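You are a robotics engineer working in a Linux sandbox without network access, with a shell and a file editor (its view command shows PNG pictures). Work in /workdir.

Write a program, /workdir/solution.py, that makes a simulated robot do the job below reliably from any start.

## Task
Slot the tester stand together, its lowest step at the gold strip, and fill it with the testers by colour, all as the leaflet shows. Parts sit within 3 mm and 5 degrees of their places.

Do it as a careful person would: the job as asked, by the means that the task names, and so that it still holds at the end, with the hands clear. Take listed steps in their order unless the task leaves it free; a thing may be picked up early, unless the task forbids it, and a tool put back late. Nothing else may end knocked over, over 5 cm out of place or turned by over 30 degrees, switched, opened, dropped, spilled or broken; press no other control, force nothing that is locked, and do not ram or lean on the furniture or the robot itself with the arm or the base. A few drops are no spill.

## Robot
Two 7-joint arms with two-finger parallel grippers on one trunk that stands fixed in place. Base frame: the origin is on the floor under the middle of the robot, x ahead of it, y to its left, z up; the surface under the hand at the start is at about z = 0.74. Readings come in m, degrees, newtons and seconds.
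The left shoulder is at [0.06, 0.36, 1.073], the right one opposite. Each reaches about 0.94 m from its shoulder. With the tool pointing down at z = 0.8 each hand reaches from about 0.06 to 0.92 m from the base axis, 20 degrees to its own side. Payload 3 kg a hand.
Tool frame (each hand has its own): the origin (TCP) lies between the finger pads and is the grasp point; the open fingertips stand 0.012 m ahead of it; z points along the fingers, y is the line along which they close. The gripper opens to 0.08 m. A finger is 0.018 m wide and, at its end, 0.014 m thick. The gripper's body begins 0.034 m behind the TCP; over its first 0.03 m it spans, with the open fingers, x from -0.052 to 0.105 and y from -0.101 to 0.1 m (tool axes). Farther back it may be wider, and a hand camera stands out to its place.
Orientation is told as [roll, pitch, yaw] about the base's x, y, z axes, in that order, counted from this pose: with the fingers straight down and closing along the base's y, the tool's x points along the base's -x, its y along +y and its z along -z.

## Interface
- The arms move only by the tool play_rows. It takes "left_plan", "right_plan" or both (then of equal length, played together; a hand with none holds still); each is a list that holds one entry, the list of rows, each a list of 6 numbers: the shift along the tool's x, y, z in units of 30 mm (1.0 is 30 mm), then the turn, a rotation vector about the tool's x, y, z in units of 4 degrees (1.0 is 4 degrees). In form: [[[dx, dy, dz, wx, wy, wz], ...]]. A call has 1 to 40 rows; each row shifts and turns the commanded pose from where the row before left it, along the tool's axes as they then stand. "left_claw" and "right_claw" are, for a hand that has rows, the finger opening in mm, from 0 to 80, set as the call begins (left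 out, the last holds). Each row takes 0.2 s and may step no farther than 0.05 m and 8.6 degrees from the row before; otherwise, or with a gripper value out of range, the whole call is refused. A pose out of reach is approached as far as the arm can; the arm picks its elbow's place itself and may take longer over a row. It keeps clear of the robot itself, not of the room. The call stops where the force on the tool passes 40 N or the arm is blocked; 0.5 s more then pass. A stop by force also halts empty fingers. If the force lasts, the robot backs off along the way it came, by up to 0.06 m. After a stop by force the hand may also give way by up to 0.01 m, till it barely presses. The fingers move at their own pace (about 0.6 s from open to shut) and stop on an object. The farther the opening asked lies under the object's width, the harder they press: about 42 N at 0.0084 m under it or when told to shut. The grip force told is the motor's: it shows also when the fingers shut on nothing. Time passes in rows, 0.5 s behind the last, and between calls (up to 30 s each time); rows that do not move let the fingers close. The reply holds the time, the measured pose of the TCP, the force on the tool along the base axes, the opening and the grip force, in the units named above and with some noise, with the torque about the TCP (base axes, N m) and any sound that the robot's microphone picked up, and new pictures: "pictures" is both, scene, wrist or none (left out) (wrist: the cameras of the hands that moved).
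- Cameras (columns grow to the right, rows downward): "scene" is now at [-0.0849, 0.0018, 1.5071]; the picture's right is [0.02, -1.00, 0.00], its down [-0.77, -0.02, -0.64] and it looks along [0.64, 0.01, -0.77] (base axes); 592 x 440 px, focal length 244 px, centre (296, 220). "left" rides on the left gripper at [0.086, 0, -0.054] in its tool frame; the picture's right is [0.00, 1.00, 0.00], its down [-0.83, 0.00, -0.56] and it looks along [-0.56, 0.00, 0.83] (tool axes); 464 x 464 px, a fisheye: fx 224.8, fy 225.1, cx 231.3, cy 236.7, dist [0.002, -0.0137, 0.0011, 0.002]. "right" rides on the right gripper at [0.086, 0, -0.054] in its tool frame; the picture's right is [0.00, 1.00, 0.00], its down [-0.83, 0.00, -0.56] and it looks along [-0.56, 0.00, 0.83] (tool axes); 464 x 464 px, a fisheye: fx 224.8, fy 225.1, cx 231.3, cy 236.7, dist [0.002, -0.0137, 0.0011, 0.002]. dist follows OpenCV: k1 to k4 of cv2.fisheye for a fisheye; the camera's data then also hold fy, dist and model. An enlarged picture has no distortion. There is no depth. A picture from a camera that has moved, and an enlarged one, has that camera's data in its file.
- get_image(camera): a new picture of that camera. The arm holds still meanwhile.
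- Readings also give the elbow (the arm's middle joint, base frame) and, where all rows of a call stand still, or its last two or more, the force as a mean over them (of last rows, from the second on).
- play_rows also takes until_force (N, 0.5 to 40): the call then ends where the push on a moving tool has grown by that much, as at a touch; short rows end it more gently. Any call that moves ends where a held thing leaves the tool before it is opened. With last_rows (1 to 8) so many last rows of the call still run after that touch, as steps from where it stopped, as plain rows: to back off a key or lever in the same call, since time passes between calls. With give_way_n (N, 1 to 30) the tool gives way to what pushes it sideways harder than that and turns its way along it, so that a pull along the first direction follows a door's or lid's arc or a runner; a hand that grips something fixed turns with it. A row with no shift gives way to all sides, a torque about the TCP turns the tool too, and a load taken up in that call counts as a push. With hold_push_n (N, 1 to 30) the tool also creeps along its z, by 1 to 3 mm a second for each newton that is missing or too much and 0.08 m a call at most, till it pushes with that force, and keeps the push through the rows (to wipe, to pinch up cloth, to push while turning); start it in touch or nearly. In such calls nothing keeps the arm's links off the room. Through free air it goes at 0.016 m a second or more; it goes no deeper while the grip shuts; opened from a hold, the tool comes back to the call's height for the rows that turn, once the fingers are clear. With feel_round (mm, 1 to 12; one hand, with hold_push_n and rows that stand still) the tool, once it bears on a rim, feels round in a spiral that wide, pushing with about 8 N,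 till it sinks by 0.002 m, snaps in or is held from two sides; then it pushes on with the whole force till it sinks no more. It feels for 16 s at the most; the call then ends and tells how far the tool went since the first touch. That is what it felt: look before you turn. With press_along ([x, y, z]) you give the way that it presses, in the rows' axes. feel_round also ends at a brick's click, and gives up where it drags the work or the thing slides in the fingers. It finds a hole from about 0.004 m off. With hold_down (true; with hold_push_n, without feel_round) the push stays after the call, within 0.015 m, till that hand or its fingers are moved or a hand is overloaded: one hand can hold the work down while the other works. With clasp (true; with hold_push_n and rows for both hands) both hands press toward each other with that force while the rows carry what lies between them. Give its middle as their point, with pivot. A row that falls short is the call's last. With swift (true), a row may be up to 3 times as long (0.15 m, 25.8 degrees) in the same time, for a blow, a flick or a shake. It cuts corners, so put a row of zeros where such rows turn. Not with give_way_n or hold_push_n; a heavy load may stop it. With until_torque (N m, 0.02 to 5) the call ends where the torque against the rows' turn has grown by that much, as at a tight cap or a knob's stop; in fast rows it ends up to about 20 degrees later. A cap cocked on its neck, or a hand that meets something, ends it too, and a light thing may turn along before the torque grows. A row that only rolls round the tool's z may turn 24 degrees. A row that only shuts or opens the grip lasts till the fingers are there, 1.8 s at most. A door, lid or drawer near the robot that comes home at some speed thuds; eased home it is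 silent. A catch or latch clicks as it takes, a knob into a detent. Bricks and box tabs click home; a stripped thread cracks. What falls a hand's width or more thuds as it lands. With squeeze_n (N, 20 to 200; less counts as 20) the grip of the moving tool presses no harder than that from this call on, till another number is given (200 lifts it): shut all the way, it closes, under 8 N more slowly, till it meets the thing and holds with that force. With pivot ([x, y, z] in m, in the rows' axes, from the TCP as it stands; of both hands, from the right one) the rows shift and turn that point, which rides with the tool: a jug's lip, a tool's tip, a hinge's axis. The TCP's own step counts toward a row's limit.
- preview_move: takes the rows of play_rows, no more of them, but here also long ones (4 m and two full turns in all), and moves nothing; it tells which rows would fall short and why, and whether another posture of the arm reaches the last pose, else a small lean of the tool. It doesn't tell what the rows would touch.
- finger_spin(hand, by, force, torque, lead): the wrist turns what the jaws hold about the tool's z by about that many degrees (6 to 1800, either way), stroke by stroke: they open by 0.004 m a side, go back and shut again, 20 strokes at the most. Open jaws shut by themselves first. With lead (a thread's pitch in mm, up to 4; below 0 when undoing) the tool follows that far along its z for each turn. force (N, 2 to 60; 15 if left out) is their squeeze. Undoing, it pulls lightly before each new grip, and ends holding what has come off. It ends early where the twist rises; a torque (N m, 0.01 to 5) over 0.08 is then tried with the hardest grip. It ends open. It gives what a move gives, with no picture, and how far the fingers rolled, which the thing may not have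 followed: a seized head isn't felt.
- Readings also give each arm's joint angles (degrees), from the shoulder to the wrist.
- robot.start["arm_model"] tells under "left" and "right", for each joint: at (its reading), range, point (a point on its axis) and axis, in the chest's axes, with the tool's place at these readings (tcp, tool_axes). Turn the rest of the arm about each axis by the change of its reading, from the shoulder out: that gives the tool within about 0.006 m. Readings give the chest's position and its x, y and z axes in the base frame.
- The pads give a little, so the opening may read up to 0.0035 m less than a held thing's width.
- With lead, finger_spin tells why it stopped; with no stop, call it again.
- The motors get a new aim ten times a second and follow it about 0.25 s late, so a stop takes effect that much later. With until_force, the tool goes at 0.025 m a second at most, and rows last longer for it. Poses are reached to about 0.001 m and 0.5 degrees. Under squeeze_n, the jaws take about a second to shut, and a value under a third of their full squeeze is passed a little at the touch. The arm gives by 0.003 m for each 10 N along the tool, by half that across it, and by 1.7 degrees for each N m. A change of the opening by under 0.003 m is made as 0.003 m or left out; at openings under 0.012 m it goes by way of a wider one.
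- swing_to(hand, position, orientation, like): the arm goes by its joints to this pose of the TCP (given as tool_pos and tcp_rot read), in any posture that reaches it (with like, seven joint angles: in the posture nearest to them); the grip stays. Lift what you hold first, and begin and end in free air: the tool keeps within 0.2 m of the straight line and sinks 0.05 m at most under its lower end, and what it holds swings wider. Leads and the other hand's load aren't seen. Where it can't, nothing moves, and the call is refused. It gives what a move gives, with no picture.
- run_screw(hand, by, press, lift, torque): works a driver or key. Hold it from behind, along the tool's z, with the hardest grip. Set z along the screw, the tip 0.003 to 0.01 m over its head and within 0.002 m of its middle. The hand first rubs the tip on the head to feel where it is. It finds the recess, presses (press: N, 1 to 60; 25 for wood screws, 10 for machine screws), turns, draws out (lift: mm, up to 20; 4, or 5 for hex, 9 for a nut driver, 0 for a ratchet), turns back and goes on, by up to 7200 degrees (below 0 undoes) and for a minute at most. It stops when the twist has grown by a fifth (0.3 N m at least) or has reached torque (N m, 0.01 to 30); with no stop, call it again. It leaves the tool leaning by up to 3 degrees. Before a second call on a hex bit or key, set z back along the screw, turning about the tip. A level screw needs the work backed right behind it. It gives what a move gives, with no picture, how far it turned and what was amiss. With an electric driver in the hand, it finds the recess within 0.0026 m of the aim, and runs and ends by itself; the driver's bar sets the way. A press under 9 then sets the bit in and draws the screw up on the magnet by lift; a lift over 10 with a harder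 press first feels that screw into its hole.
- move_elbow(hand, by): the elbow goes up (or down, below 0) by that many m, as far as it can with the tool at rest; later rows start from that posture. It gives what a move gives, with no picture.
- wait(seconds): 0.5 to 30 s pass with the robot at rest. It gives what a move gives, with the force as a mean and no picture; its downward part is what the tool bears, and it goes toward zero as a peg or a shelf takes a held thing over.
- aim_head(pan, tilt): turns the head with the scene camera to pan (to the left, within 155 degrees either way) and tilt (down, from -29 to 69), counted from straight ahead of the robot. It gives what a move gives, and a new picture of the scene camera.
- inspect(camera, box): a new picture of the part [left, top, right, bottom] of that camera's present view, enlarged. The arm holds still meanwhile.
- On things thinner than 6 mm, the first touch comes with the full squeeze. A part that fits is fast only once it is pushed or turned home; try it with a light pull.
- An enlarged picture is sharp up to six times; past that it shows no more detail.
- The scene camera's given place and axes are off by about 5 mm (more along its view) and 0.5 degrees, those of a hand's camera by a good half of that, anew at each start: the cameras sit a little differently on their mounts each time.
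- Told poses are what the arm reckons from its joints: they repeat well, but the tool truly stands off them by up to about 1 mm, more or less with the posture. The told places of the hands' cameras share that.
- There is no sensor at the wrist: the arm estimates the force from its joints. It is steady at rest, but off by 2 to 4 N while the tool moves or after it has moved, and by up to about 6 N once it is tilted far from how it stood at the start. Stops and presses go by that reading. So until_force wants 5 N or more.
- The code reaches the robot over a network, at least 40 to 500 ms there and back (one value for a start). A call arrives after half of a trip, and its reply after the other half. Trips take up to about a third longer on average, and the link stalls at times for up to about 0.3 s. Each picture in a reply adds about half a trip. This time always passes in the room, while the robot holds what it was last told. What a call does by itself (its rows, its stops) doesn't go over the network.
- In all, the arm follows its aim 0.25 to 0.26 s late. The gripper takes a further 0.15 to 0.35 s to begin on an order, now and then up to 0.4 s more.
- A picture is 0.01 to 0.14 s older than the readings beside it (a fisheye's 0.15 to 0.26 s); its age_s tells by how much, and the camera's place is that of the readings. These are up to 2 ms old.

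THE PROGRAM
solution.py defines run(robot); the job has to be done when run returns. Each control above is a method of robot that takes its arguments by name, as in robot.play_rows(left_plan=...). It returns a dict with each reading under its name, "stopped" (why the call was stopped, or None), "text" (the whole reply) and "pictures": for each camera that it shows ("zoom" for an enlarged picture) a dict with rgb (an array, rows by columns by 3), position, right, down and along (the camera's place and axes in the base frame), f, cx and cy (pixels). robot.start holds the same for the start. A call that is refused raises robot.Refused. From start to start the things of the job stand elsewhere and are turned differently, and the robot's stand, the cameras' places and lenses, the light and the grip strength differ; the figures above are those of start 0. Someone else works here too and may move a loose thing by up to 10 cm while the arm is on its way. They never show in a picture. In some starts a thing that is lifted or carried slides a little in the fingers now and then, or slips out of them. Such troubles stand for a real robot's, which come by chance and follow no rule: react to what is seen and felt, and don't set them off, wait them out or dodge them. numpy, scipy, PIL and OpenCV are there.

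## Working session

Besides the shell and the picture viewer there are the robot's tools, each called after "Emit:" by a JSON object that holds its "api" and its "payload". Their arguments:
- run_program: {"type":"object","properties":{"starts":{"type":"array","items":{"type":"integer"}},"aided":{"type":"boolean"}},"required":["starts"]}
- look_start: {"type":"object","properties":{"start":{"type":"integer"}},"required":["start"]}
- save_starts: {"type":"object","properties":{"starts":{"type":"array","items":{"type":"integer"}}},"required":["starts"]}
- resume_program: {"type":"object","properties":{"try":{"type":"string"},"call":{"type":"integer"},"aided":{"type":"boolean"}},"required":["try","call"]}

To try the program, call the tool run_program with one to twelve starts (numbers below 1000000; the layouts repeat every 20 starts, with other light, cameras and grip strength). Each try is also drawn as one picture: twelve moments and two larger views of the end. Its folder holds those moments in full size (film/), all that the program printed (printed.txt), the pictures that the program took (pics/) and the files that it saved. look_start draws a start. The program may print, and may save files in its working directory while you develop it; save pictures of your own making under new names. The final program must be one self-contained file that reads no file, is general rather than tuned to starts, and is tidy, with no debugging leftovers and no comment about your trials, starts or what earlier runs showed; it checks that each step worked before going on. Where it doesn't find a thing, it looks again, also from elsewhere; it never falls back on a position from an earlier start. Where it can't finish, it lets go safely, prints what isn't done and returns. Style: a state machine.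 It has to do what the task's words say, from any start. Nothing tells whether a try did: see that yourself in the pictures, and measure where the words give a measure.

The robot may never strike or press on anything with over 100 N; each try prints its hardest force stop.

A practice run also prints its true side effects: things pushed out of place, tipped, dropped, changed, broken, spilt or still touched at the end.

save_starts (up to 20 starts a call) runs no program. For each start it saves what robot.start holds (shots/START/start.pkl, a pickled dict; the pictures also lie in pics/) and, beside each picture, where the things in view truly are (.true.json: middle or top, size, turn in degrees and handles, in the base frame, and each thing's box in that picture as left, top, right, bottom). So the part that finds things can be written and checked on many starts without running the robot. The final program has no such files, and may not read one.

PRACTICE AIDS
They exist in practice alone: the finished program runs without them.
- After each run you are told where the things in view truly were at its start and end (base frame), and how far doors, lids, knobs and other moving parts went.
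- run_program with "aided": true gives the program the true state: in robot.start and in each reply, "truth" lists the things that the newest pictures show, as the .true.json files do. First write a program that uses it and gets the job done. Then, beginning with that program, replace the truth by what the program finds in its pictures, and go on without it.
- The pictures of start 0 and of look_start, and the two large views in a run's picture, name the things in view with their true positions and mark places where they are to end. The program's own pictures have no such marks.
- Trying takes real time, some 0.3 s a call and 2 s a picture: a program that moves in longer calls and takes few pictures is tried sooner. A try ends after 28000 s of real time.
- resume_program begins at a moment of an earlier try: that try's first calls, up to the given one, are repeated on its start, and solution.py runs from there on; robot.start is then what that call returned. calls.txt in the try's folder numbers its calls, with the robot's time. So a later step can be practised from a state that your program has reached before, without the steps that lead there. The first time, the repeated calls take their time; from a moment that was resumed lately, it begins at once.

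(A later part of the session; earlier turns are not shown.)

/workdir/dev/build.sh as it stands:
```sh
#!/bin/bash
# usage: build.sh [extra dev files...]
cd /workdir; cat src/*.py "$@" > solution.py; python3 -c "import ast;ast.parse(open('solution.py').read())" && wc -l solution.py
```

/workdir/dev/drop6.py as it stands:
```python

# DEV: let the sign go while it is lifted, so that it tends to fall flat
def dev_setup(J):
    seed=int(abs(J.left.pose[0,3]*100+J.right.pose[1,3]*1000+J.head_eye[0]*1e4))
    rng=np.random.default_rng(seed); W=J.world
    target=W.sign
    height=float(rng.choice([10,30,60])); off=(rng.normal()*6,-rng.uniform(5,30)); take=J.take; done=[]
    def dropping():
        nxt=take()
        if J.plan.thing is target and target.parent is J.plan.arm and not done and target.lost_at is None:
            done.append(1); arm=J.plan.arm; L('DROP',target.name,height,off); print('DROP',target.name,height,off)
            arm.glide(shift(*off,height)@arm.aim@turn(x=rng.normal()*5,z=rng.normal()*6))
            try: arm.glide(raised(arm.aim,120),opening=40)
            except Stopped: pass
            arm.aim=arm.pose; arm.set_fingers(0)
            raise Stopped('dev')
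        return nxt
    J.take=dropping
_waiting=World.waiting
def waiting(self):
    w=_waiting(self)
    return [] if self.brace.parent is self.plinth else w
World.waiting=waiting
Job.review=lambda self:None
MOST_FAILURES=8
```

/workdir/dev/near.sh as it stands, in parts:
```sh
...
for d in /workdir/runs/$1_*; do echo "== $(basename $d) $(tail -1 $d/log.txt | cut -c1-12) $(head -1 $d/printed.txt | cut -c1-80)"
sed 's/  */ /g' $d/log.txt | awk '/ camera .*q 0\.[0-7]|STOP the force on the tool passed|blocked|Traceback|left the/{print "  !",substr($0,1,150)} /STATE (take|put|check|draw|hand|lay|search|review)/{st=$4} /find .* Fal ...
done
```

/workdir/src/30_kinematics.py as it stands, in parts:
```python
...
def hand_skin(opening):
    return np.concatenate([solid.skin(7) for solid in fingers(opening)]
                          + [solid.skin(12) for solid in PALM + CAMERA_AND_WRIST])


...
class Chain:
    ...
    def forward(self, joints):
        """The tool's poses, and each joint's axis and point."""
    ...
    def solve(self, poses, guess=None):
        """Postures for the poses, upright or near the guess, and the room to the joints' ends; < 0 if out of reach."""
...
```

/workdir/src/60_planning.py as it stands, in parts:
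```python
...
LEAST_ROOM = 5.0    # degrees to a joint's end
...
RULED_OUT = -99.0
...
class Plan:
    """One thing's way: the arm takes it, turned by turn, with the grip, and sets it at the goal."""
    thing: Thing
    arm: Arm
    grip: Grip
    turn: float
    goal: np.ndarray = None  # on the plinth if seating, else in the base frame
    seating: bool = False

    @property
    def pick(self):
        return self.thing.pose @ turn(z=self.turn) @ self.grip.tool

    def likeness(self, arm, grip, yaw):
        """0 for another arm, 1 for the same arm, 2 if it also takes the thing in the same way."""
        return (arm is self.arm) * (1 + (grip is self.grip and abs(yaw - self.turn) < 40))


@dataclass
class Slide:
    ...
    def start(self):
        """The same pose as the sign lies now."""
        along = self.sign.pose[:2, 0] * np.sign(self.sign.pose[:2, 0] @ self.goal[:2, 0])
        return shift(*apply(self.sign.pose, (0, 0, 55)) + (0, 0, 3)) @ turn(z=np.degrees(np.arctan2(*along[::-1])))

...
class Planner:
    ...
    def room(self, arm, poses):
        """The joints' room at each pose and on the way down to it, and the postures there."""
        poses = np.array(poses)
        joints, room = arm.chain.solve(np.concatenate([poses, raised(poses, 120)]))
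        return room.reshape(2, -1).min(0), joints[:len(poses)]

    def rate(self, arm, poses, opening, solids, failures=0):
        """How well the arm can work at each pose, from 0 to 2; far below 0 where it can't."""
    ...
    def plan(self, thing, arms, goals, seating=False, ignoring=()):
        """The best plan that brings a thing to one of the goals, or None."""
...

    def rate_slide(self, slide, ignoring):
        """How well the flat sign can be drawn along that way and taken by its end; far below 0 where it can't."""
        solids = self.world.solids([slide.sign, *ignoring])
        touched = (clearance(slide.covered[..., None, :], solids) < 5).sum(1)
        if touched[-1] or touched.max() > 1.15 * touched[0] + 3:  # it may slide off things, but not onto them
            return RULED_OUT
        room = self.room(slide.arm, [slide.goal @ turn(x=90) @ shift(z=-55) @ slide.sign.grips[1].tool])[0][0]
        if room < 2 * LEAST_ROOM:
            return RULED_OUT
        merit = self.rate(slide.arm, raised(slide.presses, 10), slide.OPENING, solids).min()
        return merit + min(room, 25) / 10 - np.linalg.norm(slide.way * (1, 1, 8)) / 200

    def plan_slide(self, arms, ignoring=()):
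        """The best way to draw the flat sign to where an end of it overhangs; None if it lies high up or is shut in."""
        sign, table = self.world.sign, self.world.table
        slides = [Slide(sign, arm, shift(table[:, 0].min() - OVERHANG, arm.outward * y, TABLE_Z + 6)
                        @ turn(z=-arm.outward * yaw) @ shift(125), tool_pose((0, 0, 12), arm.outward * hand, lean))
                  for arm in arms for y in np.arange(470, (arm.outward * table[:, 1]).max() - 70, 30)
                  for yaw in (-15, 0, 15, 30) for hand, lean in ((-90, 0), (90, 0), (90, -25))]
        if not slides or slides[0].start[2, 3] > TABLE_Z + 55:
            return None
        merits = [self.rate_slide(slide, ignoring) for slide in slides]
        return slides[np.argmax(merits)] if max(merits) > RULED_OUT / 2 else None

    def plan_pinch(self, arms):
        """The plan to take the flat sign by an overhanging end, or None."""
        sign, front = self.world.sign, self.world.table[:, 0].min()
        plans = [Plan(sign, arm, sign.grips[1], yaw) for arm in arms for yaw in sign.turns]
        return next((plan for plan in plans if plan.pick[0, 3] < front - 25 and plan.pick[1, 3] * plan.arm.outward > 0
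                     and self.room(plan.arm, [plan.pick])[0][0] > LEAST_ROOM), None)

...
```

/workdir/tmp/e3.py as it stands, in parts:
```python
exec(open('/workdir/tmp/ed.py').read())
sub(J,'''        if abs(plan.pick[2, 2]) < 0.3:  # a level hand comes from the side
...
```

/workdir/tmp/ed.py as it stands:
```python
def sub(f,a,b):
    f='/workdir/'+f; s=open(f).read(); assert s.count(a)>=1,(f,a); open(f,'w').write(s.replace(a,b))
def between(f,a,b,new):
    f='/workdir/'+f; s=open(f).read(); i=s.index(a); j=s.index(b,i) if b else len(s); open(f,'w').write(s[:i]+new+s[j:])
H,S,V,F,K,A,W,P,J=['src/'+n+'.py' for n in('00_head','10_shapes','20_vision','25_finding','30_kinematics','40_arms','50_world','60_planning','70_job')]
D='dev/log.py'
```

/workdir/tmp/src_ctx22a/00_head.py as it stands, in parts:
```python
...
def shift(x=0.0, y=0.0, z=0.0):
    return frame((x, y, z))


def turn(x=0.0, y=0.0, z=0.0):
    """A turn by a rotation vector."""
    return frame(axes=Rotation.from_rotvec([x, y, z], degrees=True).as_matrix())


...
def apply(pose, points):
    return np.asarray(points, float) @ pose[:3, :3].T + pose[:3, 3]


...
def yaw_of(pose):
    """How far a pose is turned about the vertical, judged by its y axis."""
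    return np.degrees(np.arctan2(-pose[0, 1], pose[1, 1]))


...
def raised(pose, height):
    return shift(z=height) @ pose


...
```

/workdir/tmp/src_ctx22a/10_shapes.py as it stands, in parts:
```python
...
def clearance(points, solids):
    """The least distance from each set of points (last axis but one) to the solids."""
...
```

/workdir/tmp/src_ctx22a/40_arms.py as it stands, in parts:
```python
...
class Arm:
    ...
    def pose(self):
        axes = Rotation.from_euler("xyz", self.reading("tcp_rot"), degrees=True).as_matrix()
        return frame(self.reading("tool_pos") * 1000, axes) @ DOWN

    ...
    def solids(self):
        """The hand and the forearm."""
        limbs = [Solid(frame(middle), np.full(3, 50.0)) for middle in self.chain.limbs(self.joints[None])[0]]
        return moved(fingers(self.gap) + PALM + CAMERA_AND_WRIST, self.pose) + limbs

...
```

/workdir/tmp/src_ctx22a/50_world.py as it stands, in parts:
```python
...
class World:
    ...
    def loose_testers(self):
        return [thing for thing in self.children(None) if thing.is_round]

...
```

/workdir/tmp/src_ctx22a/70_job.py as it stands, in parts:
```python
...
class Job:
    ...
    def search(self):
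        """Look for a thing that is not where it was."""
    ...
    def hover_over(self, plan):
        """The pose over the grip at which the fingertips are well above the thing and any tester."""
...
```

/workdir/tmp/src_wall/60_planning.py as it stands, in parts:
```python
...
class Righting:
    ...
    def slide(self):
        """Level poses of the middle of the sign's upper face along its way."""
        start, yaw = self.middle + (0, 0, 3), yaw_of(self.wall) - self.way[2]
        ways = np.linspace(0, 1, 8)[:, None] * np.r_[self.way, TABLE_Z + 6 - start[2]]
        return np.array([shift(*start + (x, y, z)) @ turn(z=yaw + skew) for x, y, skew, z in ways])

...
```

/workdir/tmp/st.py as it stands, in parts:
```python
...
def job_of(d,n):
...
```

View /workdir/tmp/m.png

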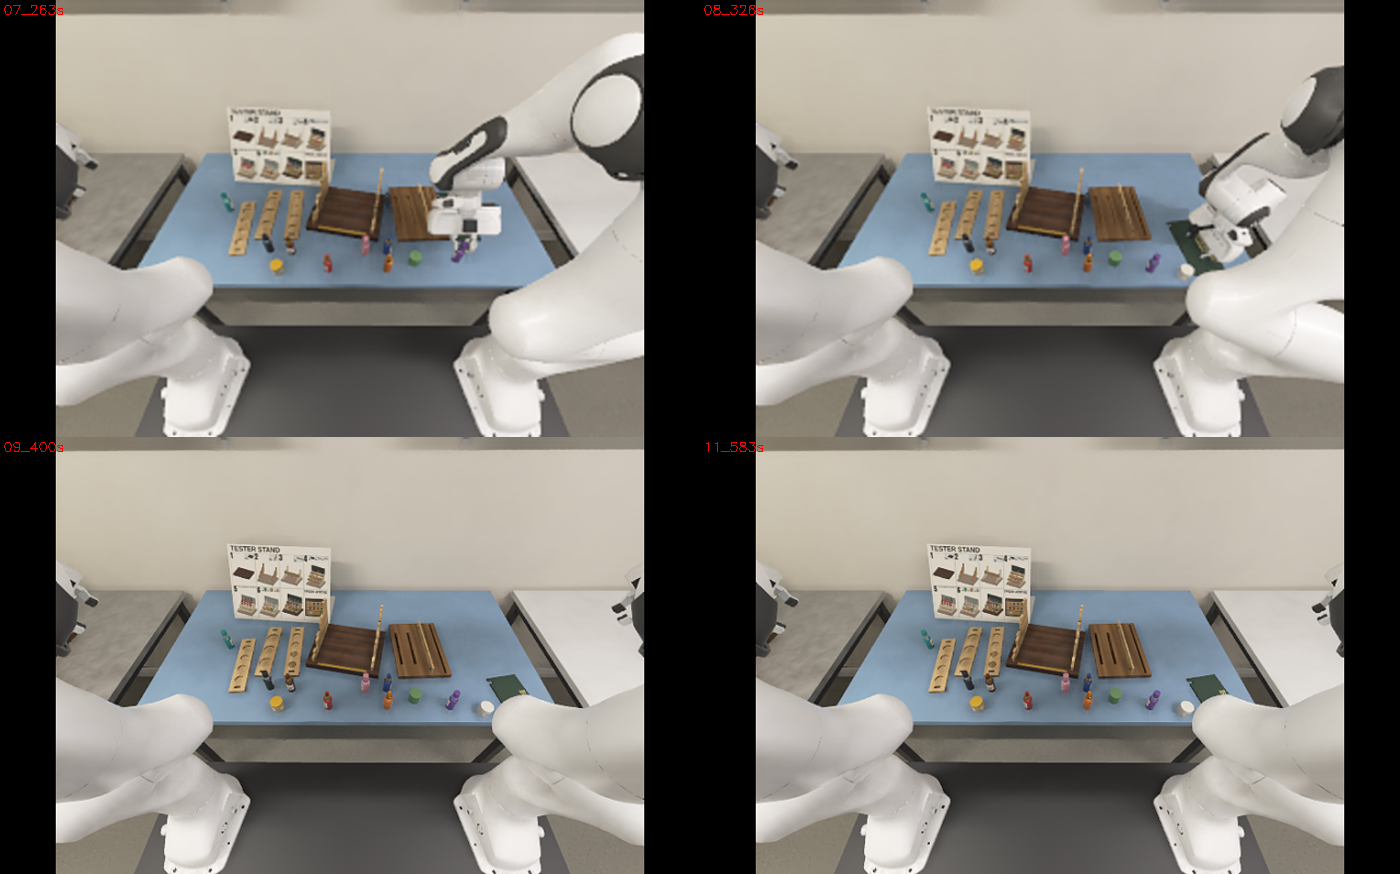

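```bash
cd /workdir; grep -E "#18[01] " runs/083_start2/log.txt | cut -c90-700; for s in 0 4 5 15 8 9 11; do echo "== $s"; grep -v "fit " runs/083_start$s/log.txt | awk '/STATE pinch/{c++} c>=1' | sed -n 4,5p | cut -c1-200; done; cat > tmp/t_r.py <<'E'
exec(open('/workdir/tmp/st.py').read())
J,P=job_of('083_start2',177); W=J.world; sign=W.sign; pl=J.planner; table=W.table; arm=J.right
p=pl.plan_pinch(J.arms); print(p.pick, pl.room(arm,[p.pick]), pl.room(arm,[J.hover_over(p)]))
j=arm.chain.solve([J.hover_over(p)])[0]
_,ax,pts=arm.chain.forward(j); print(pts[0])
E
python3 tmp/t_r.py
```

```text
ap 29.4  right hand out of reach, approached as far as the arm can: row 6 (row 6: the arm would meet the robot's body; short by 0.012 m and 0.0 degrees)
 [-2.5 -0.1  3.3] gap 29.4  right hand out of reach, approached as far as the arm can: row 1 (row 1: the arm would meet the robot's body; short by 0.028 m and 0.0 degrees)
== 0
279.8 #158     play_ r 7  [ 223.3 -590.8  742.3] [ 90.3  -1.6 -61. ] F [-2.6  1.2 -0.8] gap 29.9  
281.9 #159     play_ r 1 {'until_force': 10} [ 255.3 -572.9  742.4] [ 90.3  -1.6 -60.9] F [-1.7  0.4 -2. ] gap 29.9  
== 4
277.1 #161     play_ r 7  [ 218.2 -619.9  741.2] [-90.6  -0.4  95.2] F [ 2.2 -2.3 -2.2] gap 29.5  
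279.1 #162     play_ r 1 {'until_force': 10} [ 254.3 -616.1  742.1] [-90.5  -0.5  95.2] F [ 1.3 -0.7 -2.7] gap 29.5  
== 5
268.2 #153     play_ r 7  [ 214.8 -585.8  742.1] [ 90.1   0.7 -66.2] F [ 1.3  0.4 -2.7] gap 29.9  
270.3 #154     play_ r 1 {'until_force': 10} [ 247.5 -571.6  742.7] [ 90.    0.7 -66.3] F [ 2.4 -0.6 -3.5] gap 29.9  
== 15
356.9 #156     play_ r 7  [ 113.7 -604.9  742.1] [-90.3  -0.1  91.3] F [ 1.8 -0.1 -3.8] gap 30.4  
359.3 #157     play_ r 1 {'until_force': 10} [ 149.9 -604.2  742.3] [-90.2  -0.1  91.3] F [ 0.4  0.  -2.7] gap 30.4  
== 8
290.9 #169     play_ r 7  [ 215.8 -632.7  742.4] [ 89.8   0.3 -80.5] F [-2.1  3.5 -1.6] gap 30.4  
293.0 #170     play_ r 1 {'until_force': 10} [ 251.  -626.1  742.1] [ 89.7   0.3 -80.5] F [-1.6  1.2 -1.5] gap 30.4  
== 9
442.1 #240     play_ r 7  [ 319.  -497.2  743. ] [-89.8   1.4 114.9] F [0.4 2.3 4. ] gap 30.1  
444.1 #241     play_ r 1 {'until_force': 10} [ 351.7 -482.1  743.4] [-89.8   1.4 114.9] F [-0.1  2.   5.2] gap 30.1  
== 11
[[  -0.2   -0.     1.   240.5]
 [   1.    -0.     0.2 -577.4]
 [   0.     1.     0.   742.6]
 [   0.     0.     0.     1. ]] (array([13.]), array([[-103.7,   49.1,    7.1,  146.1,   72.5,   80.4, -101.8]])) (array([16.]), array([[-116.8,   48.9,    8.1,  144.2,   59.8,   78.4,  -97.2]]))
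[[  60.  -360.  1073.1]
 [  60.  -360.  1073.1]
 [ -47.4 -572.6 1280.7]
 [ -61.2 -625.7 1219.2]
 [ -20.6 -636.5  828.6]
 [ -20.6 -636.5  828.6]
 [  83.  -605.6  742. ]]
```

```bash
cd /workdir; grep -n "def solids" -A8 src/50_world.py; grep -n "def loose_testers" -A4 src/50_world.py;  grep -n "def clearance" -A14 src/10_shapes.py; grep -n "def clear(" -A16 src/70_job.py; cat > tmp/t_r.py <<'E'
exec(open('/workdir/tmp/st.py').read())
import re
for s in (2,0,4,5,8,15,9):
    n=int(re.search(r'#(\d+) STATE pinch',open(f'runs/083_start{s}/log.txt').read()).group(1))
    J,P=job_of(f'083_start{s}',n); W=J.world; sign=W.sign; pl=J.planner
    p=pl.plan_pinch(J.arms); arm=p.arm
    hand=apply(p.pick@shift(z=-60),hand_skin(30)); d=np.linalg.norm((hand-arm.chain.shoulder)[:,:2],axis=1)
    print(s,p.pick[:3,3],p.pick[:3,2],p.pick[:3,0],pl.room(arm,[p.pick])[0],d.min().round(),hand[d.argmin()])
E
python3 tmp/t_r.py
```

```text
235:    def solids(self, without=()):
236-        return [solid for thing in self.things if thing.local is not None and thing not in without
237-                for solid in moved(thing.shape.solids, thing.pose)]
238-
239-    def on_table(self, points, margin):
240-        return all(cv2.pointPolygonTest(self.table, (float(x), float(y)), True) > margin for x, y, *_ in points)
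241-
242-    def area_round(self, pose, reach):
243-        return overlap(self.table, rectangle(-reach, reach, -reach, reach) + pose[:2, 3])
232:    def loose_testers(self):
233-        return [thing for thing in self.children(None) if thing.is_round]
234-
235-    def solids(self, without=()):
236-        return [solid for thing in self.things if thing.local is not None and thing not in without
57:def clearance(points, solids):
58-    """The least distance from each set of points (last axis but one) to the solids."""
59-    least = np.full(points.shape[:-2], 200.0)
60-    low, high = points.reshape(-1, 3).min(0), points.reshape(-1, 3).max(0)
61-    for solid in solids:
62-        reach = np.abs(solid.pose[:3, :3]) @ solid.extent + 100
63-        if (solid.pose[:3, 3] > low - reach).all() and (solid.pose[:3, 3] < high + reach).all():
64-            least = np.minimum(least, solid.distance(points).min(-1))
65-    return least
66-
67-
68-class Shape:
69-    """A flat-faced part. Each edge sample is a point, a tangent and the normals of its two faces."""
70-
71-    def __init__(self, solids=()):
137:    def clear(self, space, gap, testers, arms):
138-        """Plan to set aside the nearest of the testers within gap of the points in space; tells whether one can be."""
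139-        gaps = {tester: clearance(space, moved(tester.shape.solids, tester.pose)) for tester in testers}
140-        return any(gaps[tester] < gap and self.set_aside(tester, arms, space) for tester in sorted(gaps, key=gaps.get))
141-
142-    def set_aside(self, thing, arms, keep_clear=()):
143-        """Plan to put a tester out of the way, or where an arm can take it; tells whether it can be done."""
144-        self.plan = self.planner.plan(thing, arms, self.planner.spare_goals(thing, keep_clear))
145-        return self.plan is not None
146-
147-    def failed(self, thing):
148-        thing.failures += 1
149-        if self.plan and self.plan.thing is thing:
150-            thing.bad_plans += (self.plan,)
151-        return self.choose
152-
153-    def search(self):
2 [ 240.5 -577.4  742.6] [1.  0.2 0. ] [-0.2  1.   0. ] [13.] 136.0 [  82.3 -493.8  730.4]
0 [ 254.5 -573.8  742.6] [0.9 0.5 0. ] [-0.5  0.9 -0. ] [21.4] 176.0 [ 107.5 -529.   752.7]
4 [ 254.2 -616.5  742.1] [1.  0.1 0. ] [ 0.1 -1.  -0. ] [16.] 183.0 [  79.  -541.9  735.5]
5 [ 247.7 -571.8  742.8] [ 0.9  0.4 -0. ] [-0.4  0.9  0. ] [18.5] 161.0 [ 105.5 -514.1  731. ]
8 [ 250.8 -626.8  741.9] [ 1.   0.2 -0. ] [-0.2  1.   0. ] [19.4] 185.0 [  93.5 -541.6  729.7]
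15 [ 149.3 -604.8  742.3] [1. 0. 0.] [ 0. -1. -0.] [15.9] 178.0 [ -20.9 -519.2  736.4]
9 [ 351.6 -482.3  743.1] [ 0.9  0.4 -0. ] [ 0.4 -0.9  0. ] [10.] 144.0 [ 123.3 -489.2  747.7]
```

```bash
cd /workdir; python3 - <<'E'
exec(open('/workdir/tmp/ed.py').read())
between(P,'    def rate_slide(','    def plan_slide(','''    def pinch_room(self, arm, pick):
        """The joints' room for a level hand at the table's edge; less where it comes close to its arm's foot."""
        hand = apply(pick @ shift(z=-60), hand_skin(30)) - arm.chain.shoulder
        return min(self.room(arm, [pick])[0][0], (np.linalg.norm(hand[:, :2], axis=1).min() - 130) / 2.5)

    def rate_slide(self, slide, ignoring):
        """How well the flat sign can be drawn along that way and taken by its end; far below 0 where it can't."""
        world, sign, testers = self.world, slide.sign, self.world.loose_testers()
        parts = [thing for thing in world.things if thing not in testers]
        for left_out in (parts, testers):  # it may slide off things, but not onto them
            touched = (clearance(slide.covered[..., None, :], world.solids([sign, *ignoring, *left_out])) < 5).sum(1)
            if touched[-1] or touched.max() > 1.15 * touched[0] + 1:
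                return RULED_OUT
        room = self.pinch_room(slide.arm, slide.pick)
        if room < 2 * LEAST_ROOM:
            return RULED_OUT
        merit = self.rate(slide.arm, raised(slide.presses, 10), slide.OPENING, world.solids([sign, *ignoring])).min()
        return merit + min(room, 25) / 10 - np.linalg.norm(slide.way * (1, 1, 8)) / 200

''')
sub(P,'''                     and self.room(plan.arm, [plan.pick])[0][0] > LEAST_ROOM), None)''','''                     and self.pinch_room(plan.arm, plan.pick) > LEAST_ROOM), None)''')
sub(P,'''    @property
    def covered(self):
''','''    @property
    def pick(self):
        """The tool's pose that takes the sign at the goal."""
        roll = -90 * np.sign(self.sign.pose[:3, 2] @ self.start[:3, 1])
        return self.goal @ turn(x=roll) @ shift(z=-55) @ self.sign.grips[1].tool

    @property
    def covered(self):
''')
E
cat > tmp/t_q.py <<'E'
exec(open('/workdir/tmp/st.py').read())
import time,re
cases=[('082_start0',91),('069_start7',125),('083_start2',177)]+[(f'083_start{s}',int(re.search(r'#(\d+) +DROPPED header',open(f'runs/083_start{s}/log.txt').read()).group(1))) for s in (0,2,4,5,8,9,15)]
for d,n in cases:
    J,P=job_of(d,n); W=J.world; sign=W.sign; pl=J.planner; table=W.table
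    for ign in ((),W.loose_testers()):
        t=time.time(); s=pl.plan_slide(J.arms,ign)
        print(d,n,len(ign),s and (s.goal[:2,3],round(yaw_of(s.goal)),s.tool[:3,2],s.way,'%.1f'%pl.rate_slide(s,ign),'%.0f'%pl.pinch_room(s.arm,s.pick)),'%.1f s'%(time.time()-t))
        if s: break
E
python3 tmp/t_q.py | cut -c1-200; grep -n "MOST_FAILURES" src/*
```

```text
082_start0 91 0 None 0.5 s
082_start0 91 11 (array([ 351.7, -557.6]), 15, array([-0. ,  0.4, -0.9]), array([-314.7, -298.6,   15. ]), '0.6', '16') 2.4 s
069_start7 125 0 (array([ 499.7, -497.6]), 15, array([-0. ,  0.4, -0.9]), array([-298.2, -107. ,   19.9]), '1.5', '13') 0.7 s
083_start2 177 0 None 0.7 s
083_start2 177 11 (array([ 331.3, -527.5]), 30, array([-0. ,  0.4, -0.9]), array([-10.6,  31.7,  19.8]), '2.8', '20') 0.9 s
083_start0 91 0 None 1.0 s
083_start0 91 11 (array([ 339.3, -527.5]), 30, array([-0. ,  0.4, -0.9]), array([-298.4,  -80.9,   34.9]), '1.7', '21') 1.1 s
083_start2 92 0 None 0.5 s
083_start2 92 11 (array([ 331.3, -527.5]), 30, array([-0. ,  0.4, -0.9]), array([-256.3, -118.1,   27.1]), '1.9', '20') 1.0 s
083_start4 92 0 (array([ 351.7, -617.6]), 15, array([-0. ,  0.4, -0.9]), array([-286.2, -185.3,   11.5]), '2.4', '23') 1.9 s
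083_start5 93 0 (array([ 339.3, -527.5]), 30, array([-0. ,  0.4, -0.9]), array([-305.7,  -70.8,   36.8]), '1.6', '21') 0.9 s
083_start8 92 0 None 0.4 s
083_start8 92 11 (array([ 339.7, -617.6]), 15, array([-0. ,  0.4, -0.9]), array([-275.3, -178.3,   21.8]), '2.6', '25') 1.4 s
083_start9 158 0 None 0.6 s
083_start9 158 11 (array([ 439.3, -437.5]), 30, array([-0. ,  0.4, -0.9]), array([-294.3, -167.8,   30.4]), '1.2', '13') 0.9 s
083_start15 93 0 (array([ 247.7, -682.4]), -15, array([-0. ,  0.4, -0.9]), array([-213.3, -247.5,    2.1]), '1.4', '14') 0.5 s
src/50_world.py:16:MOST_FAILURES = 12   # for one thing
src/50_world.py:209:        return [thing for thing in self.unseated() if not (thing.is_round and thing.failures >= MOST_FAILURES)]
src/70_job.py:69:        if self.steps > MOST_STEPS or any(thing.failures >= MOST_FAILURES for thing in waiting):
src/70_job.py:159:            thing.failures += MOST_FAILURES // 3
src/70_job.py:174:        if not arm or plinth.failures > MOST_FAILURES:
```

```bash
cd /workdir; sed '/^_waiting=/,$d' dev/drop6.py > dev/drop7.py; tail -4 dev/drop7.py; dev/build.sh dev/log.py dev/drop7.py; awk 'length>120' src/*; rm -rf tmp/src_ctx22b; cp -r src tmp/src_ctx22b
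```

```text
            arm.aim=arm.pose; arm.set_fingers(0)
            raise Stopped('dev')
        return nxt
    J.take=dropping
2532 solution.py
```

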